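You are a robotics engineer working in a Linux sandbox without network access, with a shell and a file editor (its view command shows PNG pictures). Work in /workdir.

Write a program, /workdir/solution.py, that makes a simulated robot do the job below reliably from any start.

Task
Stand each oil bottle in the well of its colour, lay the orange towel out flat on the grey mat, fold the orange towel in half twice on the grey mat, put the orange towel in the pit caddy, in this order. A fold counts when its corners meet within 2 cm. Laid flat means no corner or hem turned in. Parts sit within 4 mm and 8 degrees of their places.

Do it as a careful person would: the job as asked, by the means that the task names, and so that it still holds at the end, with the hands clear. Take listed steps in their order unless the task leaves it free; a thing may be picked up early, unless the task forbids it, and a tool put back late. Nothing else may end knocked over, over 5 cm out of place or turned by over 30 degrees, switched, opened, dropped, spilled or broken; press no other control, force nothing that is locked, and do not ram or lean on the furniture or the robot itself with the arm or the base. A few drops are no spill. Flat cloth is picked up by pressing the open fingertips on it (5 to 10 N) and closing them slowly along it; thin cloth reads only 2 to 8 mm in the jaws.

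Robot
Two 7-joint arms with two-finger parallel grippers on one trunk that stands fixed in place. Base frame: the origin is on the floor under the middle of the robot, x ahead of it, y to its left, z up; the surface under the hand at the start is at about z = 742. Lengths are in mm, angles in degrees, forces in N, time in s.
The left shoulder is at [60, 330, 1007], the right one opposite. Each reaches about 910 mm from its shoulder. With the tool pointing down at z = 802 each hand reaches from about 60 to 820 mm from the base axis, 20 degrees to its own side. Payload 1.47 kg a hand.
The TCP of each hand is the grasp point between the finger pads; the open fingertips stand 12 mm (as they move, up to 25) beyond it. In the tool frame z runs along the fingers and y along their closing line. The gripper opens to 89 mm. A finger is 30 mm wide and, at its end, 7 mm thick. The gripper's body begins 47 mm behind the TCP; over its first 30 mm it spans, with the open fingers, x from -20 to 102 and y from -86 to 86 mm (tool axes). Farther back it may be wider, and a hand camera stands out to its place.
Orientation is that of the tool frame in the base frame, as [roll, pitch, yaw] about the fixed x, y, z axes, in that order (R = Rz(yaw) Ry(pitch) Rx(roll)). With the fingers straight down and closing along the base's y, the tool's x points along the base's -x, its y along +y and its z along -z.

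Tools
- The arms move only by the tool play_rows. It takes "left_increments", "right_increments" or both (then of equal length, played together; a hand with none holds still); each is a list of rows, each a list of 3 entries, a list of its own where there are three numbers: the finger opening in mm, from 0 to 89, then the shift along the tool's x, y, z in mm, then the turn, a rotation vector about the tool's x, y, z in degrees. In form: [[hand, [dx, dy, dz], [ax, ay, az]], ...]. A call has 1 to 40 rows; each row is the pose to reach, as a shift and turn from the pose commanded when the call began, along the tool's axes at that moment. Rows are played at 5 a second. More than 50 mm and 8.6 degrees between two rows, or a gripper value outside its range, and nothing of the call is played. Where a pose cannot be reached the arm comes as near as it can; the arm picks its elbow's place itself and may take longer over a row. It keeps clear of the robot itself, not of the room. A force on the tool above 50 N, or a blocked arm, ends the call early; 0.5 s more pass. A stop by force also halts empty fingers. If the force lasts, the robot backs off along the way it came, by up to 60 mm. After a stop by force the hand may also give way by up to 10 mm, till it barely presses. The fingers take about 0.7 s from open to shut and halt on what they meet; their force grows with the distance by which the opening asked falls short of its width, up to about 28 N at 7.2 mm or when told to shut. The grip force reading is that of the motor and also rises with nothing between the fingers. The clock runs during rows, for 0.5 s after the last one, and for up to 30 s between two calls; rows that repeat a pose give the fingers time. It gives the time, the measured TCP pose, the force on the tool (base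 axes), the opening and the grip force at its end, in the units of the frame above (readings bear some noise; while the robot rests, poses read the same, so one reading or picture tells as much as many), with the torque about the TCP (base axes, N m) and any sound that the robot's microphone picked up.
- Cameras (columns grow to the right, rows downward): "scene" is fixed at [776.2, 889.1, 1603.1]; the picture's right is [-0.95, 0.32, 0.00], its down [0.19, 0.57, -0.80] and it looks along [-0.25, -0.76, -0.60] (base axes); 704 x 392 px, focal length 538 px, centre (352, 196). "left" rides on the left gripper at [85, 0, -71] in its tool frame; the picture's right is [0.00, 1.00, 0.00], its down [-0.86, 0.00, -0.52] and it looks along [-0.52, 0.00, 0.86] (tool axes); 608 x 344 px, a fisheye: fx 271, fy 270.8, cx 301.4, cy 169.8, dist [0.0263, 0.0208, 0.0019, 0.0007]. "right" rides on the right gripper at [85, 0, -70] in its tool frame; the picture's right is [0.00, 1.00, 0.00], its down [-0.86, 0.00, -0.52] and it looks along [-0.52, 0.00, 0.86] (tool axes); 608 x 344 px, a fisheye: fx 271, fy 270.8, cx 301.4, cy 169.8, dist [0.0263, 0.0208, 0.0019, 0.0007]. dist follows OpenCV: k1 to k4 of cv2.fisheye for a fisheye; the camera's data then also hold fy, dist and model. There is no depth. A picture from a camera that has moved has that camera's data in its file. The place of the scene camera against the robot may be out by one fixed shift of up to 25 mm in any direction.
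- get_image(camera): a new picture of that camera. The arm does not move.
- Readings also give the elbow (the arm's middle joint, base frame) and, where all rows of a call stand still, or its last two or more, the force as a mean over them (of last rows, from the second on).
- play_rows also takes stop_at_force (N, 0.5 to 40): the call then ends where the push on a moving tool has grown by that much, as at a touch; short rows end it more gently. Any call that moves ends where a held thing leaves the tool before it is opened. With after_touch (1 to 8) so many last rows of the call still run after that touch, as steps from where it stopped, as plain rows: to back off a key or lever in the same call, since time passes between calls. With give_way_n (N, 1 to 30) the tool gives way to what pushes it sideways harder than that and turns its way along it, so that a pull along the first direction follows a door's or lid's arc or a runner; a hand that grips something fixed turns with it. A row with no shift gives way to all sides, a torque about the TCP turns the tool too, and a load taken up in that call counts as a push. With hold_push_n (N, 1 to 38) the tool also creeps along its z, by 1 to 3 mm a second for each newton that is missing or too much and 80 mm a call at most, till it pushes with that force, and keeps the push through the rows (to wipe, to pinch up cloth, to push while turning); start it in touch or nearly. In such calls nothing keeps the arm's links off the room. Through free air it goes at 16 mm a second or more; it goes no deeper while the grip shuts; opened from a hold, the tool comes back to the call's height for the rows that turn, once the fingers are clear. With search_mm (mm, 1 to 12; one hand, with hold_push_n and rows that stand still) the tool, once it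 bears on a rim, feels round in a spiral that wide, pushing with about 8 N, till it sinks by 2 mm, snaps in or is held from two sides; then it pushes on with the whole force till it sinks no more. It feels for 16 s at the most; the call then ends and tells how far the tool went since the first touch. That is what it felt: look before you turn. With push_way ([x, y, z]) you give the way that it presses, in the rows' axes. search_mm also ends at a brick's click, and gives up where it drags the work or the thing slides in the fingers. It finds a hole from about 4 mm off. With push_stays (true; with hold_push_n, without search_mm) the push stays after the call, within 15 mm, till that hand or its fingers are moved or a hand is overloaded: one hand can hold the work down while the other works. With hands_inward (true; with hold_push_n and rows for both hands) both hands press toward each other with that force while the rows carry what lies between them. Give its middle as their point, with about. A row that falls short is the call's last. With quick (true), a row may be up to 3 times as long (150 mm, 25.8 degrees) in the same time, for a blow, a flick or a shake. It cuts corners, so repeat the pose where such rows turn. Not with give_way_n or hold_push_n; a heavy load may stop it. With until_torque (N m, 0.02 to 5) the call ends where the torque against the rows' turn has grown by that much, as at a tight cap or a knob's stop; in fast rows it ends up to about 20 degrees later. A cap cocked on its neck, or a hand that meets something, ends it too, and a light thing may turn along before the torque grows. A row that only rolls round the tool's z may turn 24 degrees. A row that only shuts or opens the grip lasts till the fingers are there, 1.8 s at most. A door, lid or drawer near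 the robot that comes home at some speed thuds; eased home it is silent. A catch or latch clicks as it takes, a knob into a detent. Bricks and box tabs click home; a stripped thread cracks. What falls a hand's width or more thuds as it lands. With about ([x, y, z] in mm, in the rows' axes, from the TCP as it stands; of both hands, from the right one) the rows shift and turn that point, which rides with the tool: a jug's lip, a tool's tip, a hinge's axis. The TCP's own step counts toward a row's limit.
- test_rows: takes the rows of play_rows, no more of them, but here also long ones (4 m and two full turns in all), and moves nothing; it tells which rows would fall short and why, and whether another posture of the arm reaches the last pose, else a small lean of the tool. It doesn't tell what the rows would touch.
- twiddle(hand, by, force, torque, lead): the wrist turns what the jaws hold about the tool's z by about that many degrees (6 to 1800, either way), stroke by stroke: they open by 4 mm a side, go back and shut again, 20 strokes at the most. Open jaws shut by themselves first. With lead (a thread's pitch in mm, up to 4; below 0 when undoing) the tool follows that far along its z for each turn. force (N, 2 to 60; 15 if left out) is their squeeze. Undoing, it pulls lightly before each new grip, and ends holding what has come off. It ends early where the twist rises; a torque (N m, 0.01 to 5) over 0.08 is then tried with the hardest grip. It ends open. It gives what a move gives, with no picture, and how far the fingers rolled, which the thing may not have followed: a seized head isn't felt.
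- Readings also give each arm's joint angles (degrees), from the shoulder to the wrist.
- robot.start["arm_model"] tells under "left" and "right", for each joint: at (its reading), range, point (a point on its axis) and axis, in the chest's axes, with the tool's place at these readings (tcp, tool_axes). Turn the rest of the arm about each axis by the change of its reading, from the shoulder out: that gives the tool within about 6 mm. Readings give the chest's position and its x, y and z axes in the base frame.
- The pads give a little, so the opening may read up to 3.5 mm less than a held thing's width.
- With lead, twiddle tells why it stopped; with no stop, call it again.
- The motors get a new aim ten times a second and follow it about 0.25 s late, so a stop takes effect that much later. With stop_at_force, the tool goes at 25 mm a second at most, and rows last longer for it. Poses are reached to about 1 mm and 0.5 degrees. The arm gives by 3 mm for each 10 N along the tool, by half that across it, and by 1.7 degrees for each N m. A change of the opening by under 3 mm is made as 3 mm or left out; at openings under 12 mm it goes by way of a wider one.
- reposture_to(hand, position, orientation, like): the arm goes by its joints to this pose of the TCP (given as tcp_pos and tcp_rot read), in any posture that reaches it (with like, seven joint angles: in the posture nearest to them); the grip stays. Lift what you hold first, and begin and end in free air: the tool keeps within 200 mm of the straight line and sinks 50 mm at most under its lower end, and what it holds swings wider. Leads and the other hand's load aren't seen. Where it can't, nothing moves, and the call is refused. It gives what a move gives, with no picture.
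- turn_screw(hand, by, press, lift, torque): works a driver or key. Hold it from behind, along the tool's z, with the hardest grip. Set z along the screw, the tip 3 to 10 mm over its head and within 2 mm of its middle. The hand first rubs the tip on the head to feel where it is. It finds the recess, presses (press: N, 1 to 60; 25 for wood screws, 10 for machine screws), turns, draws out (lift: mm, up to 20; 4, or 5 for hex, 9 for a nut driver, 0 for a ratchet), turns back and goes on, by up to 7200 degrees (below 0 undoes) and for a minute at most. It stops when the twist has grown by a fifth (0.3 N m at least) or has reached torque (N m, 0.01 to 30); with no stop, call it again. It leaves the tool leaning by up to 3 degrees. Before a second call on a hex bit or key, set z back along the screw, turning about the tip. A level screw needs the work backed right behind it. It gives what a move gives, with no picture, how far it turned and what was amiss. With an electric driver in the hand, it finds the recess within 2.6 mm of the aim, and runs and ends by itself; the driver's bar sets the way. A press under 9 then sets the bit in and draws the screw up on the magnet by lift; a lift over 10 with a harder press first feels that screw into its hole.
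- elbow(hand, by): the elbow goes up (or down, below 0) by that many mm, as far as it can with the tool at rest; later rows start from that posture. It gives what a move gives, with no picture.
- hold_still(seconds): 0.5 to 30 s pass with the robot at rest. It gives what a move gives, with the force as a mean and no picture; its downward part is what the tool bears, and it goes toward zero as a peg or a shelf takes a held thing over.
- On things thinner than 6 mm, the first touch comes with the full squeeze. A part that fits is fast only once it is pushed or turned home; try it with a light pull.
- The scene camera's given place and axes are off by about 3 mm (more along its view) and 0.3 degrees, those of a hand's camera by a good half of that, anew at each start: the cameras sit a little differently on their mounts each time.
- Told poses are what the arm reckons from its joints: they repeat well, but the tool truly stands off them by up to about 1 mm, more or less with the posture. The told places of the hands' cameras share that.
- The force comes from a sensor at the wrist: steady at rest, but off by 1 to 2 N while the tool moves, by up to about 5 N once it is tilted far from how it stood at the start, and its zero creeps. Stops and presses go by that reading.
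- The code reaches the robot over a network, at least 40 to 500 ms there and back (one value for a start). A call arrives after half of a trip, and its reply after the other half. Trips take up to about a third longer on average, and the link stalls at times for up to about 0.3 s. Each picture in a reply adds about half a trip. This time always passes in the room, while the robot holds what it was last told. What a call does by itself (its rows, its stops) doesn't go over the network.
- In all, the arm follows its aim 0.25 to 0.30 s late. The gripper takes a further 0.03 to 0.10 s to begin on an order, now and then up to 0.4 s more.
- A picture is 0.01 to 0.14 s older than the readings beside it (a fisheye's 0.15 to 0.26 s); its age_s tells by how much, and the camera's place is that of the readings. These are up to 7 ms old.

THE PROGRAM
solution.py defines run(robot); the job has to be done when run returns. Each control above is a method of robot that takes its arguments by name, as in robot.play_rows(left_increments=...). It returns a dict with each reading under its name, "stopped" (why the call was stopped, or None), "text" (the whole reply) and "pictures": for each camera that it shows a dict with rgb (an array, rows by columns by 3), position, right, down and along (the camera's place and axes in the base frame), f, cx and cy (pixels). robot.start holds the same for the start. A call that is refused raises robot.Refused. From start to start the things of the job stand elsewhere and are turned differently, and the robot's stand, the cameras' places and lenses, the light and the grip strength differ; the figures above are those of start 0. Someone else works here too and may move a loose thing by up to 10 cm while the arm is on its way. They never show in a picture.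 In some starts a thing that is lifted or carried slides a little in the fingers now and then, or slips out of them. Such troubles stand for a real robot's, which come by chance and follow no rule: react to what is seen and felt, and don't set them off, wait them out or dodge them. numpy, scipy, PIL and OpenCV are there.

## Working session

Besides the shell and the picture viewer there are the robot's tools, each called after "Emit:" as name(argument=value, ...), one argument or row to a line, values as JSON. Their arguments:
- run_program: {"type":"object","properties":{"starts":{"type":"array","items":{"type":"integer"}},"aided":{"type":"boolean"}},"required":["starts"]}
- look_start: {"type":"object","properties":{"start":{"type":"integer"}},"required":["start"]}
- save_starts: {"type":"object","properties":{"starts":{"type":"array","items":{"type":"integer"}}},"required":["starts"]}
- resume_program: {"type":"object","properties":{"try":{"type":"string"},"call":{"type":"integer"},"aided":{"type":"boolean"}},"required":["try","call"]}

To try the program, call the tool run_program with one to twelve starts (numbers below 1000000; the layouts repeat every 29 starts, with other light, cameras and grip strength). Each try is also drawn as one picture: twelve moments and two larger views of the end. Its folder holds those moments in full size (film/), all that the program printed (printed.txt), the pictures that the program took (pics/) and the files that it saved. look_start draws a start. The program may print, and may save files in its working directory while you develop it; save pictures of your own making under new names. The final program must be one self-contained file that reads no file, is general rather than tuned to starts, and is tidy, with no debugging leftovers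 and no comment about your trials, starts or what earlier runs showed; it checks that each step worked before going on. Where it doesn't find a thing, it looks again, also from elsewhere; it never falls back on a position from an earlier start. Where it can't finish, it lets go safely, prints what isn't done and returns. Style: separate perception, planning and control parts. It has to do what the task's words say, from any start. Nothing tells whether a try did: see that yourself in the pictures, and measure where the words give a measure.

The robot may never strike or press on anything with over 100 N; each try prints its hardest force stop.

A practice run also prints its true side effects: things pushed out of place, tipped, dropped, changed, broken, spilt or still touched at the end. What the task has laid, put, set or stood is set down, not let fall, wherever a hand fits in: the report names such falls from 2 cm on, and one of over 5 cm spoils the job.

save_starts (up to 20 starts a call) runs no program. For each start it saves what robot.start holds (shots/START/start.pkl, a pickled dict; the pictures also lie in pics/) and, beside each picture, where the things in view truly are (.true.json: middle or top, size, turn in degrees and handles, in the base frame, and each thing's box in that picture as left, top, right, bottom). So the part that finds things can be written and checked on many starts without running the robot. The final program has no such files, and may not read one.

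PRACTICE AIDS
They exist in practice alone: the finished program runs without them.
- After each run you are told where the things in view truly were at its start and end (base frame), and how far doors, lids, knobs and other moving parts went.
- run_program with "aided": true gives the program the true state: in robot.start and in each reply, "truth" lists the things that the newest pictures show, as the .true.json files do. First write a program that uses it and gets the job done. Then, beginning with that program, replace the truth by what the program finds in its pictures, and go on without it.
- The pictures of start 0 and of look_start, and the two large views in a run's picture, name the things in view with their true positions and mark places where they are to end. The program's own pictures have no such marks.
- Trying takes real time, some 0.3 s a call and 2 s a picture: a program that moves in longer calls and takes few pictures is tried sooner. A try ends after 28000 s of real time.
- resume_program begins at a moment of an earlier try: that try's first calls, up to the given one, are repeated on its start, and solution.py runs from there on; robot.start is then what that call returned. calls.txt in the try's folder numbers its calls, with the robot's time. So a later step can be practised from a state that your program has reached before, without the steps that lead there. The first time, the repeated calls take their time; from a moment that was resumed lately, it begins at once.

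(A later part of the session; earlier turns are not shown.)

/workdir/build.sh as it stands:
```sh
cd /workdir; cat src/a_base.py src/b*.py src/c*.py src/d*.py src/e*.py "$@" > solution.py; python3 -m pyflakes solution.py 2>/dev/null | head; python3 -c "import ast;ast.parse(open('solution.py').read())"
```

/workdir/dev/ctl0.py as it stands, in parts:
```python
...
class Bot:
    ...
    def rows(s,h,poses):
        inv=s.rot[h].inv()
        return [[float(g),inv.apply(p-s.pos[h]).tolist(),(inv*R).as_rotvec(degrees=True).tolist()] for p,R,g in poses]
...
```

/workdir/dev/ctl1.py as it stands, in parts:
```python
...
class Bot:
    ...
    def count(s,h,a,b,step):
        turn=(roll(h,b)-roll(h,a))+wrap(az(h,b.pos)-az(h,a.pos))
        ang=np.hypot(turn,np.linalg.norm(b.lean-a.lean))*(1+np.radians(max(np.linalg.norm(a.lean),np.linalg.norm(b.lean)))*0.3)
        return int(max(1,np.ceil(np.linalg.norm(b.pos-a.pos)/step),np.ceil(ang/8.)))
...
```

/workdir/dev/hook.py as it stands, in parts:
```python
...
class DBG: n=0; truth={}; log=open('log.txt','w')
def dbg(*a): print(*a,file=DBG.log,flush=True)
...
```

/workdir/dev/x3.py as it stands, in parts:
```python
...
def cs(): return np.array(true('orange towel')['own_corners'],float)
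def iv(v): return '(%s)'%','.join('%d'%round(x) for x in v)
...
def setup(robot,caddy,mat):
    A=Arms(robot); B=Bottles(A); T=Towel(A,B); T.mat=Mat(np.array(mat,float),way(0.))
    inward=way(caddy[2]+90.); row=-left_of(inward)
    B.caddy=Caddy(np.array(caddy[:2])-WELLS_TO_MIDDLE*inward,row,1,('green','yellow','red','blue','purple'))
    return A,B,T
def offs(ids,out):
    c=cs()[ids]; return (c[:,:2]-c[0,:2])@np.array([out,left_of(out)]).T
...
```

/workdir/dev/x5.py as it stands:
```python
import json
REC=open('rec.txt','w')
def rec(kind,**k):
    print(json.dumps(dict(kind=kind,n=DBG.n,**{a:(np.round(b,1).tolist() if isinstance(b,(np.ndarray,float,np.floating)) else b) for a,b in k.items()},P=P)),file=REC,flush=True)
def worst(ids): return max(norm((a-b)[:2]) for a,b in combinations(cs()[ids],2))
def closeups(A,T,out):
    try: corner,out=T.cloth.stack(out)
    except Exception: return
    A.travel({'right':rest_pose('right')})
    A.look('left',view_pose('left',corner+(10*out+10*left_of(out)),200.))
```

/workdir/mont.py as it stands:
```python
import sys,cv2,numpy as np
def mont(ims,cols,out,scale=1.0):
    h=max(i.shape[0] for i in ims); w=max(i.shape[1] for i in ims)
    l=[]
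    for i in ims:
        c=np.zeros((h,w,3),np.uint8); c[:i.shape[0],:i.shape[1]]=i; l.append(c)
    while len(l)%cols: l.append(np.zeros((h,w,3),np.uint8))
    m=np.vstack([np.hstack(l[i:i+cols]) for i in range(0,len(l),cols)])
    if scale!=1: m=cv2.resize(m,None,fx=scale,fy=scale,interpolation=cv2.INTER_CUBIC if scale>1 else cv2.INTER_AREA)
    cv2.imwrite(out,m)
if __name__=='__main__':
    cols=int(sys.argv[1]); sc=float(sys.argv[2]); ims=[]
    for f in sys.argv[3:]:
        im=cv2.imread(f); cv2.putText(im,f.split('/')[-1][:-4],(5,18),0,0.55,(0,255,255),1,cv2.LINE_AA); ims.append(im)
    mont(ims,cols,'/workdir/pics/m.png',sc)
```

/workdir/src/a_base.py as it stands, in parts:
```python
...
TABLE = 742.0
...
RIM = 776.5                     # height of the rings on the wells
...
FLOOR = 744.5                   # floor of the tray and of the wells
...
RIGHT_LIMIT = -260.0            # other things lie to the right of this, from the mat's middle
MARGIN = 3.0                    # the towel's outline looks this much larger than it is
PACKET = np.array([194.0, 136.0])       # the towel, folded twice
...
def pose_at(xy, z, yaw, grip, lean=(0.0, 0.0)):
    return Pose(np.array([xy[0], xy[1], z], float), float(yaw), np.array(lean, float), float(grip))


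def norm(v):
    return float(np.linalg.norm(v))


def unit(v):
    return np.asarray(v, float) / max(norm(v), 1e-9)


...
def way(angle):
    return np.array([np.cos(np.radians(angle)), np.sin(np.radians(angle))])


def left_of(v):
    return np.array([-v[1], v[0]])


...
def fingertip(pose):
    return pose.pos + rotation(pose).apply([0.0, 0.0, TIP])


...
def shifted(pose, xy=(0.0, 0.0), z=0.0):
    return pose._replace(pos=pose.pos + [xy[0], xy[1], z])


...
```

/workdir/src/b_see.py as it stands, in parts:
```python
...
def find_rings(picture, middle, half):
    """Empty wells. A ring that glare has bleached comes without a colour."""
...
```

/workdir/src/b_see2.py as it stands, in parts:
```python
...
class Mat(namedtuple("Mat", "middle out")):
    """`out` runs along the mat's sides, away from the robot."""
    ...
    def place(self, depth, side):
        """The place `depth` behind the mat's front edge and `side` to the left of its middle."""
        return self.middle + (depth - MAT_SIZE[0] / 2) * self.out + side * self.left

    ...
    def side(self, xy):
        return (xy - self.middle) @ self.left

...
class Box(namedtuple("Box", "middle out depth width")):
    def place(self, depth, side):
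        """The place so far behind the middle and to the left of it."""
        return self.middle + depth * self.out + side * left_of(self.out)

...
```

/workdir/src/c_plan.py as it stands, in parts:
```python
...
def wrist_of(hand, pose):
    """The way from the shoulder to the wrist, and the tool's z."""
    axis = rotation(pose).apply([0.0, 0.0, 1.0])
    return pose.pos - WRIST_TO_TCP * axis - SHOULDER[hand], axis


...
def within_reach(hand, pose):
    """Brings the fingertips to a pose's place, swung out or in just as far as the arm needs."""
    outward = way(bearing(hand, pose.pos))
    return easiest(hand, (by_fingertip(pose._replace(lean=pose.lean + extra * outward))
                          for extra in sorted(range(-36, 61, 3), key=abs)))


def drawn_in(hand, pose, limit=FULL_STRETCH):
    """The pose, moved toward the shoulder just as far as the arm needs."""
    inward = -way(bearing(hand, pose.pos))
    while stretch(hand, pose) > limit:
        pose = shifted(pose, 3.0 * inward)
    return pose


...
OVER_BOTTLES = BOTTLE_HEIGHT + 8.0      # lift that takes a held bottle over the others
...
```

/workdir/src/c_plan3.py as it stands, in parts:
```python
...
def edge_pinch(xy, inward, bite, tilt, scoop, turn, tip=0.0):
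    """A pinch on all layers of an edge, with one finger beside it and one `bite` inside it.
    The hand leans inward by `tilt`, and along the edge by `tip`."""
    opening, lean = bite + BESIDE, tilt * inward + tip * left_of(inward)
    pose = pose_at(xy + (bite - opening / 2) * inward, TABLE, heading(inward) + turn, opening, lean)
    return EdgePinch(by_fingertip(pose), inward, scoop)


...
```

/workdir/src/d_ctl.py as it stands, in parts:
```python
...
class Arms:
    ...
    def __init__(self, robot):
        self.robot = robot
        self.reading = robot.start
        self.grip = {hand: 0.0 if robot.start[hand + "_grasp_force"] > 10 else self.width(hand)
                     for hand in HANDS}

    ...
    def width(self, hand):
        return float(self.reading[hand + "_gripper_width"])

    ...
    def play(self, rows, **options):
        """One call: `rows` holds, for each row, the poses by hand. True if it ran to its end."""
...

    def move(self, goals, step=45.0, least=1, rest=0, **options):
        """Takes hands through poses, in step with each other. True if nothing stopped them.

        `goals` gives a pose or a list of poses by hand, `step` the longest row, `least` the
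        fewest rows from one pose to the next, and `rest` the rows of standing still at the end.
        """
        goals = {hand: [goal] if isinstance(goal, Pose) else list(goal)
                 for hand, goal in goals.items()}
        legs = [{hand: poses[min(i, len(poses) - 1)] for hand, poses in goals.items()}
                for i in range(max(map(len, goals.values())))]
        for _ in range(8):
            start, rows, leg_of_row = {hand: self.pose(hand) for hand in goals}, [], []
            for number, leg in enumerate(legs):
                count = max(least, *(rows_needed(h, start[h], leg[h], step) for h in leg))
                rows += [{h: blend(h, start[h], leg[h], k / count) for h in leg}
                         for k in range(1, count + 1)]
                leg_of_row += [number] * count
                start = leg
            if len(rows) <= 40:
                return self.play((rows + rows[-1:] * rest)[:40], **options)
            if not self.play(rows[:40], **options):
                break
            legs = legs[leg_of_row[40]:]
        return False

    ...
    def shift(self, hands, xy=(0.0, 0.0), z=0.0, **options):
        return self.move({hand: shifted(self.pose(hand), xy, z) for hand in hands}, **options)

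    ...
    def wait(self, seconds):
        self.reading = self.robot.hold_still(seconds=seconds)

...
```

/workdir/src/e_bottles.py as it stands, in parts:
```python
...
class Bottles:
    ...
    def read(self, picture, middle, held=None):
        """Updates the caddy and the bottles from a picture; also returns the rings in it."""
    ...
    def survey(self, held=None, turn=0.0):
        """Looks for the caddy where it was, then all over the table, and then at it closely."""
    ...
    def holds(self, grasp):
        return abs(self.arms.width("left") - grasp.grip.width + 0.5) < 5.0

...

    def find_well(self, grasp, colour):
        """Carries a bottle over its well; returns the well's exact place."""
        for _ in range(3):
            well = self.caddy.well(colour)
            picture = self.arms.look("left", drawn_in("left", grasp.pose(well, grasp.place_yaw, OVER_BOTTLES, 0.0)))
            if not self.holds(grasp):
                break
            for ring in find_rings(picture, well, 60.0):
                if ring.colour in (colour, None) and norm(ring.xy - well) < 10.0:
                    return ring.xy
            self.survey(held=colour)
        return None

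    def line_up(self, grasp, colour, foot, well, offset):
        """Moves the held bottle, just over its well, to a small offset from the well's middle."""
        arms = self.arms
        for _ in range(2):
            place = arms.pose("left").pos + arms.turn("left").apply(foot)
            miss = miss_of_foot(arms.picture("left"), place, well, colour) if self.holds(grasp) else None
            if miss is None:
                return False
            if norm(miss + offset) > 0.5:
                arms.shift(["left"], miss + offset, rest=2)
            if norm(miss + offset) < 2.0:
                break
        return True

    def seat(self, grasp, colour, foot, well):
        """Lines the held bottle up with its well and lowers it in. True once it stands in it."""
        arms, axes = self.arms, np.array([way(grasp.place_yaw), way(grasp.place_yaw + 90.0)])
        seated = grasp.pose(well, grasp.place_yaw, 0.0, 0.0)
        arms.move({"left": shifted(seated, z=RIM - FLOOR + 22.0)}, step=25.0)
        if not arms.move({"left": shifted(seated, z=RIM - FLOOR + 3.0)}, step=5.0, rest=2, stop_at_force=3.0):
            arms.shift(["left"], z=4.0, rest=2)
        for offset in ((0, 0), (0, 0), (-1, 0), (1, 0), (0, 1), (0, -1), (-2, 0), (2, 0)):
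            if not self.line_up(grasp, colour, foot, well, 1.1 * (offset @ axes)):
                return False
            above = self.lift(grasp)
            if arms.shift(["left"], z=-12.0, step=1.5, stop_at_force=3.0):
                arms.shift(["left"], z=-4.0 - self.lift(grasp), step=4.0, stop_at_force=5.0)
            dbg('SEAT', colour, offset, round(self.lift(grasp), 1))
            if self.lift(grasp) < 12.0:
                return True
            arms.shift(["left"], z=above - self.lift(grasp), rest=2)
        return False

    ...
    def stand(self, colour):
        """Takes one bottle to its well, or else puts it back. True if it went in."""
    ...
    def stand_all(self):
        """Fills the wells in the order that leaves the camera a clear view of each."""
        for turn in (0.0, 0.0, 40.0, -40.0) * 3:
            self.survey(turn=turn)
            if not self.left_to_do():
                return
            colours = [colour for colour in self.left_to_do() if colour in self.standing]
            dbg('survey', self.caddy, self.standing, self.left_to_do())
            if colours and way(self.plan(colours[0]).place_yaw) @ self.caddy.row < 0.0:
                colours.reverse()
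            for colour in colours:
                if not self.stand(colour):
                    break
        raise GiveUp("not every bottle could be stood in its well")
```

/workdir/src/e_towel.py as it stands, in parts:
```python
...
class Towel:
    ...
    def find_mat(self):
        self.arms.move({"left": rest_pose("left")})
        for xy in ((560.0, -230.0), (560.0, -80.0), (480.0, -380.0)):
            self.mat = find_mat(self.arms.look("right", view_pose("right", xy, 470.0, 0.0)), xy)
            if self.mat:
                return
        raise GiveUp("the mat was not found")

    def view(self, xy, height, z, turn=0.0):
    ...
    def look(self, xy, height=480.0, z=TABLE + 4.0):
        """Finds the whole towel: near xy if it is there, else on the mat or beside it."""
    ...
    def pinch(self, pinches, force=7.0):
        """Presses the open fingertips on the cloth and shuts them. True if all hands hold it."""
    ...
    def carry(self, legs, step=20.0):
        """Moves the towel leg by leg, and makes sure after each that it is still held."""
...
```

Emit:
run_program(
  starts=[0],
  aided=true,
)

```text
start 0: the program ran to its end; ended at 32 s after 17 calls; force stops 0; side effects: none; picture: runs/076_start0/film.png
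truly, at the start (base frame, mm): pit caddy middle [676.0, 47.0, 760.0], turned -89.0 degrees; green capped oil middle [625.0, -11.0, 791.0], turned -89.0 degrees; yellow capped oil middle [622.0, 101.0, 791.0], turned -89.0 degrees; red capped oil middle [674.0, 19.0, 791.0], turned -89.0 degrees; blue capped oil middle [624.0, 45.0, 791.0], turned -89.0 degrees; purple capped oil middle [673.0, 75.0, 791.0], turned -89.0 degrees; orange towel middle [386.0, 120.0, 760.0], its own corners [[385.0, 91.0, 743.0], [489.0, 131.0, 750.0], [405.0, 220.0, 757.0], [407.0, 7.0, 743.0]], 27% lying open; grey mat top [565.0, -305.0, 741.0], turned 90.0 degrees; pit caddy top [696.0, 47.0, 744.0], turned 91.0 degrees; brown spares carton right bottom flap middle [599.0, 415.0, 744.0], turned to -0.0 degrees (shut 90.0, open 0.0); red tape gun middle [724.0, 252.0, 769.0], turned 10.0 degrees
truly, at the end (base frame, mm): pit caddy middle [676.0, 47.0, 760.0], turned -89.0 degrees; green capped oil middle [625.0, -11.0, 791.0], turned -89.0 degrees; yellow capped oil middle [622.0, 101.0, 791.0], turned -89.0 degrees; red capped oil middle [674.0, 19.0, 791.0], turned -89.0 degrees; blue capped oil middle [624.0, 45.0, 791.0], turned -89.0 degrees; purple capped oil middle [673.0, 75.0, 791.0], turned -89.0 degrees; orange towel middle [386.0, 120.0, 760.0], its own corners [[385.0, 91.0, 743.0], [489.0, 131.0, 750.0], [405.0, 220.0, 757.0], [407.0, 7.0, 743.0]], 27% lying open; grey mat top [565.0, -305.0, 741.0], turned 90.0 degrees; pit caddy top [696.0, 47.0, 744.0], turned 91.0 degrees; brown spares carton back bottom flap middle [595.0, 445.0, 751.0], turned to 0.0 degrees (shut 90.0, open 0.0); brown spares carton right bottom flap middle [599.0, 415.0, 744.0], turned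 to -0.0 degrees (shut 90.0, open 0.0); brown spares carton back wall middle [682.0, 445.0, 751.0], turned to 178.0 degrees (shut 90.0, open 0.0); brown spares carton right wall middle [682.0, 415.0, 744.0], turned to 2.0 degrees (shut 90.0, open 0.0); brown spares carton front bottom flap middle [595.0, 585.0, 742.0], turned to 0.0 degrees (shut 90.0, open 0.0); brown spares carton left bottom flap middle [599.0, 615.0, 748.0], turned to 0.0 degrees (shut 90.0, open 0.0); red tape gun middle [724.0, 252.0, 769.0], turned 10.0 degrees
truly, parts that move: brown spares carton right bottom flap turns from 90 (shut) to 0 (open) degrees: -0 at the start, -0 to -0 on the way, -0 at the end; brown spares carton back bottom flap turns from 90 (shut) to 0 (open) degrees: 0 at the start, 0 to 0 on the way, 0 at the end; brown spares carton back wall turns from 90 (shut) to 0 (open) degrees: 178 at the start, 178 to 178 on the way, 178 at the end; brown spares carton right wall turns from 90 (shut) to 0 (open) degrees: 2 at the start, 2 to 2 on the way, 2 at the end; brown spares carton front bottom flap turns from 90 (shut) to 0 (open) degrees: 0 at the start, 0 to 0 on the way, 0 at the end; brown spares carton left bottom flap turns from 90 (shut) to 0 (open) degrees: 0 at the start, 0 to 0 on the way, 0 at the end
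a [8, -36, 37, 148, 23, 63, -12] [-78, -317, 1269] [272.1, -94.0, 934.9] 8.6
b [9, -39, 4, 138, 25, 78, -42] [-84, -347, 1267] [332.4, -172.3, 1068.6] 10.5
elbow [8, -39, 4, 138, 25, 78, -42] [-84, -347, 1267] [332.4, -172.2, 1068.4] 11.4
 None
c [13, -40, -16, 124, 20, 94, -77] [-81, -377, 1264] [330.3, -261.4, 1156.0] 13.1
elbow [2, -38, -9, 124, 25, 96, -82] [-80, -342, 1269] [330.3, -261.2, 1155.9] 14.2
a [7, -35, 37, 148, 23, 64, -12] [-79, -316, 1270] [273.5, -94.2, 935.2] 16.5
b [8, -40, 5, 138, 25, 78, -42] [-87, -346, 1265] [330.7, -172.3, 1068.5] 18.4
elbow [8, -40, 5, 138, 25, 78, -42] [-87, -346, 1265] [330.7, -172.0, 1068.4] 19.4
 None
c [14, -40, -16, 124, 20, 93, -77] [-80, -382, 1264] [330.4, -261.2, 1155.5] 21.1
elbow [3, -38, -10, 124, 24, 96, -82] [-79, -344, 1269] [330.2, -261.3, 1155.4] 22.2
d [62, 43, 0, 82, -20, 96, -23] [172, -119, 1185] [356.7, 40.1, 829.6] 24.6
e [63, 43, 0, 64, -20, 113, -28] [166, -115, 1184] [357.1, 71.4, 933.4] 25.9
elbow [64, 44, 0, 64, -20, 113, -27] [167, -115, 1183] [356.9, 71.7, 933.7] 26.9
f [63, -10, -6, 142, -29, 39, 78] [64, -331, 1304] [328.9, 2.9, 904.9] 30.9
elbow [63, -10, -6, 142, -29, 40, 78] [65, -330, 1304] [328.9, 2.8, 904.6] 31.9
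time: 31.9
left_tcp_pos: [519.9, 400.1, 1080.0]
left_tcp_rot: [179.9, 0.0, 0.0]
left_force: [-0.2, -0.1, -0.2]
left_moment: [0.02, -0.03, 0.0]
left_gripper_width: 88.8
left_grasp_force: 0.1
left_joint angles: [-0.9, -2.7, -7.5, 101.3, -0.3, 81.3, -8.5]
left_elbow: [98.0, 337.8, 1302.0]
right_tcp_pos: [328.9, 2.8, 904.6]
right_tcp_rot: [-179.9, -20.3, 0.4]
right_force: [-1.1, -0.6, 0.0]
right_moment: [0.1, -0.16, 0.03]
right_gripper_width: 0.0
right_grasp_force: 22.3
right_joint angles: [62.6, -9.7, -5.6, 142.1, -28.6, 39.5, 77.7]
right_elbow: [65.9, -330.0, 1304.9]
right hand out of reach, approached as far as the arm can: row 1
chest position: [-0.1, 0.1, 1006.8]
chest axes: [[1.0, 0.0, 0.0], [0.0, 1.0, 0.0], [0.0, 0.0, 1.0]]
```

```bash
cd /workdir && ls runs | sed 's/_start.*//' | uniq -c | tail -22 | tr '\n' ' '; echo; ls dev; for r in 073 074; do for d in runs/${r}_*; do echo "== $d"; cut -c1-200 $d/printed.txt | head -30; done; done; cat dev/x4.py; cat dev/rec.py
```

```text
      6 055      10 056       1 057       1 058       1 059       1 060       1 061       1 062       1 063       1 064       1 065       1 066       1 067       1 068       1 069       1 070       1 071       4 072       1 073       1 074      12 075       1 076 
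an1.py
an2.py
an3.py
an4.py
cap.py
cap2.py
chk_b.py
chk_b2.py
chk_c.py
chk_f.py
chk_g.py
chk_l.py
chk_p.py
chk_s.py
chk_t.py
chk_w.py
ctl0.py
ctl1.py
cu.py
data.py
dry.py
e1.py
e10.py
e11.py
e12.py
e13.py
e14.py
e15.py
e16.py
e17.py
e2.py
e20.py
e21.py
e3.py
e30.py
e31.py
e32.py
e33.py
e34.py
e35.py
e36.py
e4.py
e40.py
e41.py
e42.py
e43.py
e45.py
e46.py
e48.py
e5.py
e50.py
e51.py
e52.py
e53.py
e55.py
e56.py
e57.py
e58.py
e59.py
e6.py
e60.py
e61.py
e62.py
e63.py
e64.py
e65.py
e66.py
e67.py
e69.py
e7.py
e70.py
e71.py
e72.py
e73.py
e74.py
e75.py
e76.py
e8.py
e9.py
edge.py
elb.py
ends.py
film.py
half.py
heaps.py
hook.py
lastn.py
lay.py
p.py
pk.py
pl.py
raw.py
rec.py
room.py
rooms.py
seq.py
show.py
sq.py
sw.py
tab.py
tint.py
tips.py
vp.py
wide.py
x2.py
x3.py
x4.py
x5.py
x_common.py
zoom.py
== runs/073_start1
10.3 [3] 196x144 B(11,2) C(7,19) D(0,-1) max 21
(42.0, 8.0, 8.0, 0.0, 16.0, 10.0, True) w 10.0 z8 hang (71,-23,-115) (86,7,-102) (81,27,-107) (79,29,-72) [14] 196x143 B(11,15) C(5,36) D(-5,14) max 36 d (0,13) (-2,17) (-5,15)
(42.0, 8.0, 8.0, 0.0, 0.0, 10.0) w 10.8 z9 hang (71,-20,-108) (88,0,-93) (79,11,-106) (81,19,-68) [16] 188x141 B(15,1) C(10,26) D(14,10) max 28 d (4,-14) (5,-10) (19,-3)
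(55.0, 8.0, 8.0, 0.0, 16.0, 10.0) w 11.5 z11 hang (46,-33,-110) (77,-14,-92) (73,4,-99) (80,3,-60) [18] 193x142 B(27,12) C(19,38) D(22,12) max 43 d (12,11) (10,13) (8,1)
(34.0, 8.0, 8.0, 0.0, 30.0, 10.0) w 13.7 z12 hang (36,-24,-141) (59,-16,-125) (60,15,-127) (69,-6,-80) [20] 177x143 B(23,9) C(29,39) D(30,21) max 49 d (-4,-3) (9,1) (8,10)
== runs/074_start1
[4] 196x266 B(4,9) C(8,-247) D(-5,-255) max 264
11.5 [5] 194x141 B(4,9) C(-2,19) D(-10,4) max 19
{'ang': 180.0, 'aside': 26.0, 'bite': 48.0} w 12.8 z10 [7] 196x139 B(6,7) C(0,20) D(-11,3) max 21 d (2,-2) (2,1) (-1,-2) z (2,8,17,20)
{'ang': 180.0, 'aside': 26.0, 'bite': 48.0, 'roll_': 25.0} w 12.4 z10 [8] 193x138 B(6,9) C(6,14) D(-7,-4) max 22 d (0,2) (6,-6) (4,-6) z (2,8,16,20)
{} w 7.2 z10 [10] 192x158 B(111,21) C(106,32) D(87,15) max 113 d (105,12) (100,18) (94,18) z (3,2,10,14)
{'ang': 160.0, 'aside': 16.0, 'bite': 48.0} w 10.0 z6 [12] 147x196 B(40,-94) C(45,-93) D(21,-88) max 103 d (-69,-123) (-59,-133) (-65,-110) z (2,2,10,17)
{'zr': 28.0} miss
{'ang': 180.0, 'aside': 40.0, 'bite': 48.0, 'zr': 28.0} w 14.8 z10 [15] 213x154 B(103,-55) C(43,-74) D(51,-68) max 117 d (60,38) (-5,16) (24,18) z (5,2,2,10)
def carry_test(T,ids,ang=135.,aside=0.,bite=50.,tilt=11.,scoop=8.,lean=0.,zr=22.,lr=0.,drag=0.,op=38.,rows=6,force=12.,home=None,roll_=0.,turn=-90.):
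    A=T.arms
    corner,out=T.cloth.stack(T.mat.out); inward=way(heading(out)-ang); before=offs(ids,out)
    if ang>140:
        xy=corner-aside*left_of(out); near=T.cloth.outline[np.abs((T.cloth.outline-xy)@left_of(inward))<15]
        xy=xy+(((near-xy)@inward).min()+MARGIN)*inward
    else: xy=corner
    p=edge_pinch(xy,inward,bite,tilt,scoop,turn); yaw=p.pose.yaw
    if not T.pinch({'left':p},force): print('miss'); T.look(corner,260.,TABLE+12); return
    x0=fingertip(A.pose('left'))[:2]; z0=fingertip(A.pose('left'))[2]-742
    diag=unit(unit(T.cloth.middle-x0)+inward); side=left_of(inward)*np.sign(left_of(inward)@(T.cloth.middle-x0))
    print('w',A.width('left'),'z%.0f'%z0,end=' ')
    def at(s,z,l,r=0.): return {'left':within_reach('left',pose_at(x0+s*diag,TABLE+z,yaw,0.,l*inward-r*roll_*side))}
    T.carry([at(15,70,tilt+scoop,.3),at(55,135,14.,.7),at(120,240,0.,1.)],15.); A.wait(1.)
    if home is not None: x0=x0+home-T.cloth.middle+drag*diag
    T.carry([at(140,200,lean,1.),at(135,175,lean,1.),at(90,118,lean,1.),at(45,70,lean,.7),at(12,zr+12,lr,.3),at(-drag,zr,lr)],12.)
    p0=A.pose('left')
    A.move({'left':shifted(p0,-(op-12)/2*inward)._replace(grip=op)},least=rows,rest=2)
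    A.shift(['left'],z=50.,step=12.); A.shift(['left'],z=90.)
    T.look(x0+55*diag,260.,TABLE+12); out=T.cloth.box(T.mat.out).out; print(size(T),stack(ids,out),'d',*[iv(v) for v in (offs(ids,out)-before)[1:]],'z',iv(cs()[ids,2]-742))
import json,sys,glob,numpy as np
def way(a): return np.array([np.cos(np.radians(a)),np.sin(np.radians(a))])
def off(c,a):
    c=np.array(c); o=way(a); e=(c[:,:2]-c[0,:2])@np.array([o,[-o[1],o[0]]]).T; return e
def s(e): return ' '.join('%s(%3d,%3d)'%(n,*np.round(v)) for n,v in zip('BCD',e[1:]))
for run in sys.argv[1:]:
  for f in sorted(glob.glob(f'runs/{run}*/rec.txt')):
    print(f)
    for l in open(f):
        r=json.loads(l); P=r['P']
        if r['kind']=='flat': print(' flat',r['n'],r['pics'],r['t'])
        if r['kind']=='one':
            c=np.array(r['c']); print('  one',r['n'],'lean',P['lean1'],'BA',(c[1]-c[0])[:2],'CD',(c[2]-c[3])[:2])
        if r['kind']=='two': print('  two',r['n'],'bite',P['bite2'],'w',P['w2'],s(off(r['c'],0)),np.array(r['c'])[:,2]-742)
        if r['kind']=='stow':
            a,b=off(r['before'],r['out0']),off(r['c'],r['out'])
            print('   st',r['k'],r['n'],*[f"{k[:-1]} {P[k]:3.0f}" for k in [k for k in P if k.endswith('3') and k not in ('tilt3','scoop3','aside3')]],'|',s(b),'| d',s(b-a),np.array(r['c'])[:,2]-742)
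        if r['kind']=='setback': print('   setback',r['n'],P)
```

```bash
cd /workdir && cp -r src src_bak4 && python3 - <<'E'
import re
def sub(f,a,b):
    s=open(f).read(); assert s.count(a)==1,(f,a,s.count(a)); open(f,'w').write(s.replace(a,b))
s=open('src/e_bottles.py').read()
a=s.index('    def find_well'); b=s.index('    def line_up')
s=s[:a]+'''    def find_well(self, grasp, colour):
        """Carries a bottle to where it doesn't hide its well; returns the well's exact place."""
        for _ in range(2):
            well = self.caddy.well(colour)
            pose = grasp.pose(well - grasp.pitch * way(grasp.place_yaw), grasp.place_yaw, OVER_BOTTLES, 0.0)
            picture = self.arms.look("left", drawn_in("left", pose))
            if not self.holds(grasp):
                return None
            for ring in find_rings(picture, well, 60.0):
                if ring.colour in (colour, None) and norm(ring.xy - well) < 10.0:
                    return ring.xy
            self.survey(held=colour)
        return self.caddy.well(colour)

'''+s[b:]
open('src/e_bottles.py','w').write(s)
sub('src/e_bottles.py','''        arms.move({"left": shifted(seated, z=RIM - FLOOR + 22.0)}, step=25.0)
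''','''        arms.move({"left": [drawn_in("left", shifted(seated, z=OVER_BOTTLES)),
                            shifted(seated, z=RIM - FLOOR + 22.0)]}, step=25.0)
''')
sub('src/e_bottles.py','if not self.stand(colour):','if colour not in self.standing or not self.stand(colour):')
sub('src/a_base.py','MARGIN = 3.0 ','WALL = -340.0                   # and the right elbow meets the wall here\nMARGIN = 3.0 ')
sub('src/d_ctl.py','''        self.reading = robot.start
''','''        self.reading = robot.start
        self.mat = None
''')
sub('src/d_ctl.py','''    def move(self, goals''','''    def elbow_room(self):
        """How far the right elbow is from the wall beside the mat."""
        return self.mat.side(np.array(self.reading["right_elbow"][:2])) - WALL if self.mat else np.inf

    def rows_at_once(self, rows):
        """How many rows fit in one call. The right elbow moves no faster than its wrist, and is
        looked after before it can get to the wall."""
        if "right" not in rows[0]:
            return 40
        wrists = [wrist_of("right", pose)[0] for pose in [self.pose("right")] + [row["right"] for row in rows]]
        path = np.cumsum(np.linalg.norm(np.diff(wrists, axis=0), axis=1))
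        return int(np.clip((path < self.elbow_room()).sum(), 1, 40))

    def move(self, goals''')
sub('src/d_ctl.py','''        for _ in range(8):
            start, rows''','''        for _ in range(40):
            if "right" in goals and not options and self.elbow_room() < 80.0:
                self.reading = self.robot.elbow(hand="right", by=200.0)
            start, rows''')
sub('src/d_ctl.py','''            if len(rows) <= 40:
                return self.play((rows + rows[-1:] * rest)[:40], **options)
            if not self.play(rows[:40], **options):
                break
            legs = legs[leg_of_row[40]:]
''','''            count = self.rows_at_once(rows)
            if len(rows) <= count:
                return self.play((rows + rows[-1:] * rest)[:40], **options)
            if not self.play(rows[:count], **options):
                break
            legs = legs[leg_of_row[count]:]
''')
sub('src/e_towel.py','''            if self.mat:
                return
''','''            if self.mat:
                self.arms.mat = self.mat
                return
''')
sub('dev/x3.py',"T.mat=Mat(np.array(mat,float),way(0.))","T.mat=A.mat=Mat(np.array(mat,float),way(0.))")
E
cat dev/pk.py dev/cu.py dev/an4.py; python3 dev/cu.py 6 075
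```

```text
import sys,glob; sys.path.insert(0,'/workdir/dev')
from show import *
# pk.py COLS RUN start:n,n ...
ims=[]
for a in sys.argv[3:]:
    s,ns=a.split(':')
    for n in ns.split(','):
        ims.append(show(glob.glob(f'/workdir/runs/{sys.argv[2]}_start{s}/v_{int(n):02d}_*')[0],half=(125,int(os.environ.get("W",105))),step=float(os.environ.get("S",0.8))))
mont(ims,int(sys.argv[1]),'/workdir/pics/m.png',1)
import sys,glob,json,pickle; sys.path.insert(0,'/workdir/dev')
from show import *
ims=[]
for run in sys.argv[2:]:
  for f in sorted(glob.glob(f'/workdir/runs/{run}*/rec.txt')):
    for r in map(json.loads,open(f)):
        if r['kind']!='close': continue
        p=pickle.load(open(glob.glob(f[:-7]+f"v_{r['n']:02d}_*")[0],'rb'))['pic']
        c=np.array(r['c']); px=project(p,c); m=np.int32(px[1:].mean(0)); h=50
        im=cv2.copyMakeBorder(p['rgb'][...,::-1],h,h,h,h,0)[m[1]:m[1]+2*h,m[0]:m[0]+2*h]
        im=np.uint8(np.clip(cv2.resize(im,None,fx=2,fy=2,interpolation=cv2.INTER_CUBIC)*(230/np.percentile(im,99)),0,255))
        for n,q in zip('ABCD',px):
            q=tuple(np.int32((q-m+h)*2).tolist()); cv2.circle(im,q,1,(255,0,0),-1); cv2.putText(im,n,(q[0]+2,q[1]+9),0,0.3,(255,255,0),1,cv2.LINE_AA)
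        cv2.putText(im,f"{f[-11:-8]} {r['n']}",(2,12),0,0.4,(0,255,255),1); ims.append(im)
mont(ims,int(sys.argv[1]),'/workdir/pics/m.png',1)
import sys,glob,json,pickle; sys.path.insert(0,'/workdir/dev')
from show import *
for run in sys.argv[1:]:
  for f in sorted(glob.glob(f'/workdir/runs/{run}*/rec.txt')):
    R=[json.loads(l) for l in open(f)]
    for i,r in enumerate(R):
        if r['kind']!='two': continue
        one=R[i-1]; flat=R[i-2]; c1=np.array(one['c'])[:,:2]; c2=np.array(r['c'])[:,:2]; c0=np.array(flat['c'])[:,:2]
        p=pickle.load(open(glob.glob(f[:-7]+f"v_{one['n']:02d}_*")[0],'rb'))['pic']
        cl=find_towel(p,c1.mean(0)-[90,0],TABLE+6); box=cl.box(way(0.)); q=cl.corners(box); out=unit(q[2]-q[1]); M=np.array([out,left_of(out)]).T
        o=q[2]+MARGIN*left_of(out)
        s=lambda v:'(%4.0f,%4.0f)'%tuple(v)
        print(f[-17:-8],one['n'],r['P']['bite2'],'hd %4.1f'%heading(out),'1:',*[n+s((v-o)@M) for n,v in zip('ABCD',c1)],'2:',*[n+s((v-o)@M) for n,v in zip('ABCD',c2)],'FL',s((q[3]-o)@M),'NL',s((q[0]-o)@M),'NR',s((q[1]-o)@M))
```

View /workdir/pics/m.png

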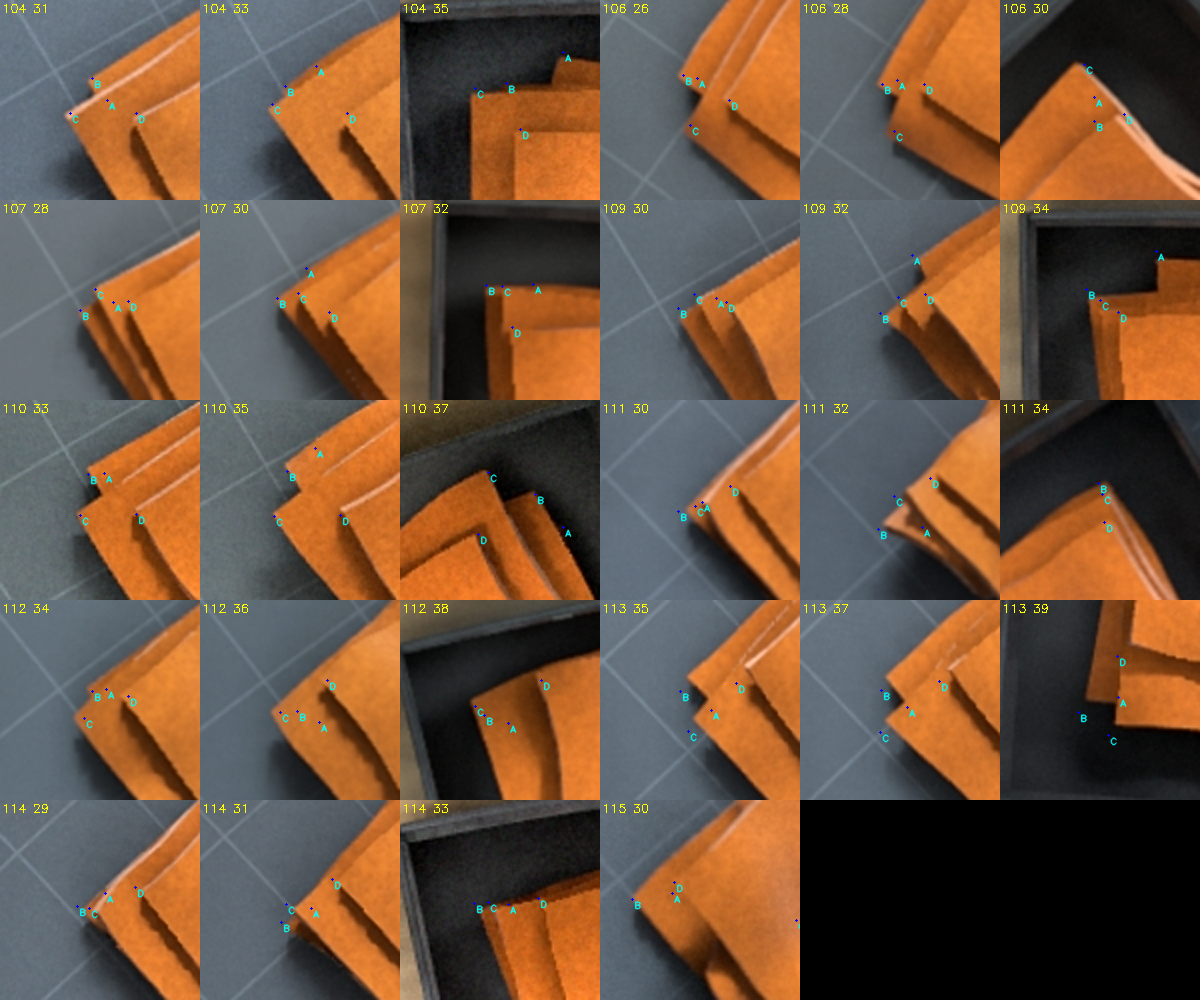

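```bash
cd /workdir && python3 dev/an4.py 075 072; cat dev/show.py
```

```text
_start104 29 52.0 hd -1.3 1: A( -17, 254) B(  -7, 256) C(  -4,   0) D( -16,  -3) 2: A( -15, 252) B(  -5, 253) C( -11, 267) D( -22, 248) FL (  -2, 259) NL (-193, 256) NR (-191,  -3)
_start106 24 52.0 hd -0.4 1: A(  -5, 252) B(   1, 254) C(  -1,   1) D( -15,  -3) 2: A(  -3, 247) B(   2, 250) C( -11, 263) D( -15, 249) FL (   2, 261) NL (-190, 259) NR (-197,  -3)
_start107 26 52.0 hd -2.2 1: A( -18, 255) B( -14, 266) C(  -1,  11) D( -12,  -1) 2: A( -15, 251) B( -12, 263) C(  -8, 255) D( -16, 248) FL (  -9, 270) NL (-199, 254) NR (-191,  -3)
_start109 28 52.0 hd -2.5 1: A( -20, 250) B( -17, 266) C(  -4,  10) D( -12,  -5) 2: A( -19, 250) B( -16, 264) C( -13, 257) D( -20, 250) FL ( -12, 268) NL (-197, 253) NR (-188,  -3)
_start110 31 52.0 hd  0.2 1: A(  -5, 252) B(  -2, 258) C(  -4,   2) D( -16,  -6) 2: A(  -3, 250) B(   0, 256) C( -11, 266) D( -19, 250) FL (   3, 260) NL (-187, 254) NR (-191,  -3)
_start111 28 52.0 hd -2.2 1: A( -18, 255) B( -15, 264) C(  -5,  11) D( -13,  -0) 2: A( -16, 254) B( -12, 263) C( -14, 258) D( -16, 245) FL ( -10, 269) NL (-202, 256) NR (-193,  -3)
_start112 32 52.0 hd -1.6 1: A( -13, 255) B( -10, 260) C(  -7,   8) D( -13,  -1) 2: A( -10, 252) B(  -7, 258) C( -13, 265) D( -15, 250) FL (  -6, 265) NL (-195, 257) NR (-194,  -3)
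_start113 33 52.0 hd -0.4 1: A( -15, 254) B(  -1, 258) C(  -6,   6) D( -12,  -2) 2: A( -13, 249) B(  -0, 253) C( -12, 261) D( -10, 240) FL (   2, 260) NL (-193, 257) NR (-191,  -3)
_start114 27 52.0 hd -1.6 1: A( -16, 253) B( -12, 264) C(  -3,   9) D( -15,  -2) 2: A( -14, 249) B( -10, 260) C( -13, 258) D( -18, 242) FL (  -9, 271) NL (-202, 259) NR (-197,  -3)
_start115 28 52.0 hd -1.7 1: A( -24, 251) B( -16, 265) C(  -5,  12) D( -17,  -2) 2: A( -22, 250) B( -14, 263) C( -57, 220) D( -17, 251) FL ( -13, 267) NL (-199, 252) NR (-191,  -3)
_start100 31 56.0 hd -1.8 1: A( -13, 253) B( -10, 262) C(  -1,   4) D( -14,  -4) 2: A(  -8, 254) B(  -5, 263) C(  -5, 264) D( -14, 250) FL (  -7, 264) NL (-196, 257) NR (-194,  -3)
_start100 56 46.0 hd -2.8 1: A( -15, 253) B( -12, 265) C(  -2,  10) D( -14,  -2) 2: A( -12, 247) B( -10, 260) C(  -5, 261) D( -16, 255) FL ( -11, 269) NL (-199, 256) NR (-194,  -3)
_start101 25 56.0 hd -0.7 1: A(  -8, 253) B(  -4, 259) C(  -2,   3) D( -11,  -3) 2: A(  -5, 255) B(  -2, 260) C(  -9, 267) D( -11, 251) FL (  -2, 263) NL (-191, 256) NR (-192,  -3)
_start101 39 56.0 hd  0.6 1: A(  -7, 254) B(  -1, 254) C(  -4,  -1) D( -11,  -3) 2: A(  -5, 255) B(   1, 255) C( -10, 267) D( -13, 245) FL (   1, 258) NL (-189, 257) NR (-194,  -3)
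_start102 30 46.0 hd -1.4 1: A( -13, 254) B( -10, 263) C(  -2,   5) D( -11,  -2) 2: A( -10, 250) B(  -7, 258) C(  -7, 263) D( -11, 250) FL (  -4, 269) NL (-195, 256) NR (-194,  -3)
_start102 48 56.0 hd -2.3 1: A( -18, 255) B( -16, 262) C(  -7,   9) D( -16,  -3) 2: A( -16, 253) B( -14, 261) C( -15, 259) D( -20, 241) FL ( -11, 270) NL (-202, 257) NR (-195,  -3)
_start103 26 46.0 hd -2.3 1: A( -14, 250) B( -13, 262) C(  -2,   5) D( -11,  -7) 2: A( -12, 245) B( -11, 257) C( -52, 227) D( -17, 251) FL ( -10, 267) NL (-197, 252) NR (-191,  -3)
_start103 39 56.0 hd -2.3 1: A( -18, 250) B( -14, 260) C(  -1,   6) D( -19,  -6) 2: A( -14, 247) B( -10, 257) C( -11, 271) D( -23, 260) FL ( -10, 264) NL (-199, 253) NR (-192,  -3)
import sys,glob,pickle,os; sys.path.insert(0,'/workdir'); os.chdir('/tmp')
from solution import *
from mont import mont
def show(f,half=(230,230),step=1.3,label=None,pinch=None):
    d=pickle.load(open(f,'rb')); p=d['pic']; t=[t for t in d['truth'] if t['name']=='orange towel']
    c=find_towel(p,p['position'][:2]); mid=c.middle if c else p['position'][:2]
    plan=Plan(p,mid,half,746,step)
    im=np.clip(plan.rgb[...,::-1]*255*0.85/np.percentile(plan.value,97)*(0.5+0.5*plan.seen[...,None]),0,255).astype(np.uint8)[::-1,::-1].copy()
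    def px(q): k=(np.asarray(q)[:2]-plan.origin)/plan.step; return (int(im.shape[1]-1-k[1]),int(im.shape[0]-1-k[0]))
    txt=label or f.split('runs/')[1].replace('start','').replace('/v_',' ')[:-9]
    if c:
        for q in c.outline[::2]: cv2.circle(im,px(q),0,(0,255,0),-1)
        for k in c.tips(): cv2.putText(im,f'{k.angle:.0f}',px(k.xy-18*k.inward+[-5,10]),0,0.4,(0,255,0),1,cv2.LINE_AA)
        b=c.box([1,0]); txt+=f' {c.spread:.2f} {b.depth:.0f}x{b.width:.0f}'+('' if c.whole else ' CUT')
    if t:
        txt+=f" o{t[0]['lies_open']}"
        for i,q in enumerate(t[0]['own_corners']):
            q=np.array(q); z=q[2]; q=p['position']+(q-p['position'])*(746-p['position'][2])/(q[2]-p['position'][2])
            cv2.circle(im,px(q),2,(255,0,0),-1); cv2.putText(im,f'{i}'+(f':{z-742:.0f}' if z>748 else ''),px(q),0,0.45,(255,255,0),1,cv2.LINE_AA)
    for h,(q,yaw,lean) in (pinch or {}).items():
        q=np.array(q[:2]); cv2.line(im,px(q-25*way(yaw+90)),px(q+25*way(yaw+90)),(0,0,0) if h=='left' else (255,0,0),2)
    cv2.putText(im,txt,(3,14),0,0.45,(0,255,255),1,cv2.LINE_AA); return im
if __name__=='__main__':
    mont([show('/workdir/'+f) for f in sys.argv[2:]],int(sys.argv[1]),'/workdir/pics/m.png',1)
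```

```bash
cd /workdir && grep -n "pic 2[6-9]" -B1 runs/075_start114/log.txt | cut -c1-200; grep -n "^survey" runs/075_start114/log.txt | cut -c1-150 | tail -1; awk '{print}' runs/075_start114/calls.txt | sed -n '1,3p;225,262p' | cut -c1-120; python3 - <<'E'
import pickle,glob
d=pickle.load(open(glob.glob('/workdir/runs/075_start114/v_03*')[0],'rb'))
print([ (t['name'],t.get('middle') or t.get('top'),t.get('turn')) for t in d['truth']][:3], d['truth'][0])
E
```

```text
230-   . 439.1 repo l0 [521.1, 399.9, 1079.1] F[-0.6, 0.2, 0.0] w88.9/0.0 q[-19, -2, 10, 101, 1, 82, -9] e[101, 334, 1301]   
231:pic 26 right [[468, -346, 747], [474, -91, 744], [478, -80, 748], [480, -335, 747]] 0.52
--
233-   . 442.3 repo l0 [519.9, 400.4, 1080.5] F[-0.7, 0.0, -0.2] w88.9/0.0 q[-19, -3, 10, 102, 0, 81, -9] e[98, 333, 1301]   
234:pic 27 right [[468, -346, 747], [474, -91, 744], [478, -80, 748], [480, -335, 747]] 0.52
--
251-   . 476.8 repo l0 [519.9, 400.3, 1080.5] F[-0.6, -0.1, -0.3] w88.9/0.0 q[-19, -3, 10, 102, 0, 81, -9] e[98, 333, 1301]   
252:pic 28 right [[472, -102, 762], [476, -95, 744], [480, -84, 749], [477, -86, 760]] 0.27
--
255-   . 487.1 play l14 [450.3, -37.4, 844.9] F[-0.3, 0.0, -0.2] w88.9/0.0 q[15, 14, 27, 131, -20, 16, 15] e[168, 277, 1279]   
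256:pic 29 left [[472, -102, 762], [476, -95, 744], [480, -84, 749], [477, -86, 760]] 0.27
7:survey Caddy(middle=array([554.89641264,  89.31492509]), row=array([0.02846561, 0.99959477]), side=-1, order=('purple', 'blue', 'red', 'yellow', 'gr
1 3.2 s reposture_to
2 7.2 s reposture_to
3 9.7 s play_rows
225 472.8 s play_rows
226 475.6 s play_rows
227 476.8 s reposture_to
228 477.1 s get_image
229 480.7 s play_rows
230 483.4 s reposture_to
231 487.1 s play_rows
232 487.3 s get_image
233 489.9 s play_rows
234 491.3 s play_rows
235 494.8 s play_rows
236 496.6 s play_rows
237 500.0 s play_rows
238 501.8 s play_rows
239 503.8 s play_rows
240 506.4 s play_rows
241 508.6 s play_rows
242 509.8 s play_rows
243 511.6 s hold_still
244 514.9 s play_rows
245 516.4 s play_rows
246 518.4 s play_rows
247 520.4 s play_rows
248 522.0 s play_rows
249 523.4 s play_rows
250 525.8 s play_rows
251 527.6 s play_rows
252 529.0 s play_rows
253 532.6 s play_rows
254 533.9 s reposture_to
255 534.2 s get_image
256 537.0 s play_rows
257 540.4 s play_rows
258 540.7 s get_image
259 543.4 s play_rows
260 544.8 s play_rows
261 548.1 s play_rows
262 549.9 s play_rows
[('pit caddy', None, None), ('green capped oil', None, None), ('yellow capped oil', None, None)] {'name': 'pit caddy', 'centre': [672.0, 86.0, 760.0], 'size': [184.0, 274.0, 40.0], 'yaw': -92.0, 'tilt': 0, 'foot_top_z': [740.0, 780.0]}
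```

```bash
cd /workdir && cat > dev/x6.py <<'E'
import os
def snap(A,tag,ids,cam='left'):
    A.picture(cam); tip=fingertip(A.pose('left')); c=cs()[ids]
    dbg('STAGE',tag,DBG.n,'w',A.width('left'),'tipz %.0f'%(tip[2]-TABLE),*[n+iv(v) for n,v in zip('ABCD',c-tip)])
    return c
def carry2(T,ids,home,bite=50.,aside=31.,tilt=11.,scoop=8.,z=22.,lean=0.,roll_=0.,press=0.,op=38.,out_=13.,turn=-90.,watch=False,lift=True,lr=0.,force=12.,drag=0.):
    A=T.arms; c=cs()[ids]; out=way(0.); corner=c[:,:2].max(0)+[1.,1.]; before=offs(ids,out)
    p=edge_pinch(corner-aside*left_of(out),-out,bite,tilt,scoop,turn); yaw=p.pose.yaw
    if not T.pinch({'left':p},force): print('miss'); snap(A,'miss',ids); return
    w=A.width('left'); shut=A.pose('left')
    if watch: A.wait(.5); snap(A,'pinched',ids)
    g=fingertip(shut)[:2]; diag=unit([97.-bite,68.-aside])
    def at(back,z,l,r=0.): return {'left':within_reach('left',pose_at(g-back*diag,TABLE+z,yaw,0.,-l*out+r*roll_*left_of(out)))}
    if lift:
        T.carry([at(10,70,tilt+scoop,.3),at(50,135,14.-lean/2,.7),at(110,240,-lean,1.)],20.); A.wait(1.)
        if watch: snap(A,'hanging',ids)
        g=g+home-corner
        T.carry([at(125,202,-lean,1.),at(122,177,-lean,1.),at(88,120,-lean*.7,1.),at(45+drag/2,72,-lean*.3,.7),at(12+drag,z+12,lr,.3),at(0,z,lr)],12.)
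        if watch: A.wait(.5); snap(A,'laid',ids)
    if press:
        A.shift(['left'],z=-20.,step=4.,stop_at_force=press)
        if watch: A.wait(.5); snap(A,'pressed',ids)
    A.move({'left':shifted(A.pose('left'),out_*out)._replace(grip=op)},least=6,rest=2)
    if watch: snap(A,'opened',ids)
    A.shift(['left'],z=50.,step=12.,rest=2)
    c=snap(A,'done',ids)
    print('w',w,*[n+iv(v) for n,v in zip('BCD',offs(ids,out)[1:])],'d',*[iv(v) for v in (offs(ids,out)-before)[1:]],'z',iv(c[:,2]-742),'max %.0f'%worst(ids),end=' | ')
    return offs(ids,out)-before,w
E
cat > dev/e77.py <<'E'
def run(robot):
    A,B,T=setup(robot,(672,86,-92),(465,-255))
    A.picture('right'); c=cs(); ids=[1,2,3,0]
    home=np.array([480.,-95.])
    carry2(T,ids,home,watch=True)
    carry2(T,ids,home,watch=True,bite=66.,op=50.,out_=19.)
    carry2(T,ids,home,watch=True,lift=False)
E
sh build.sh dev/x3.py dev/x5.py dev/x6.py dev/e77.py dev/hook.py
```

```text
(no output)
```

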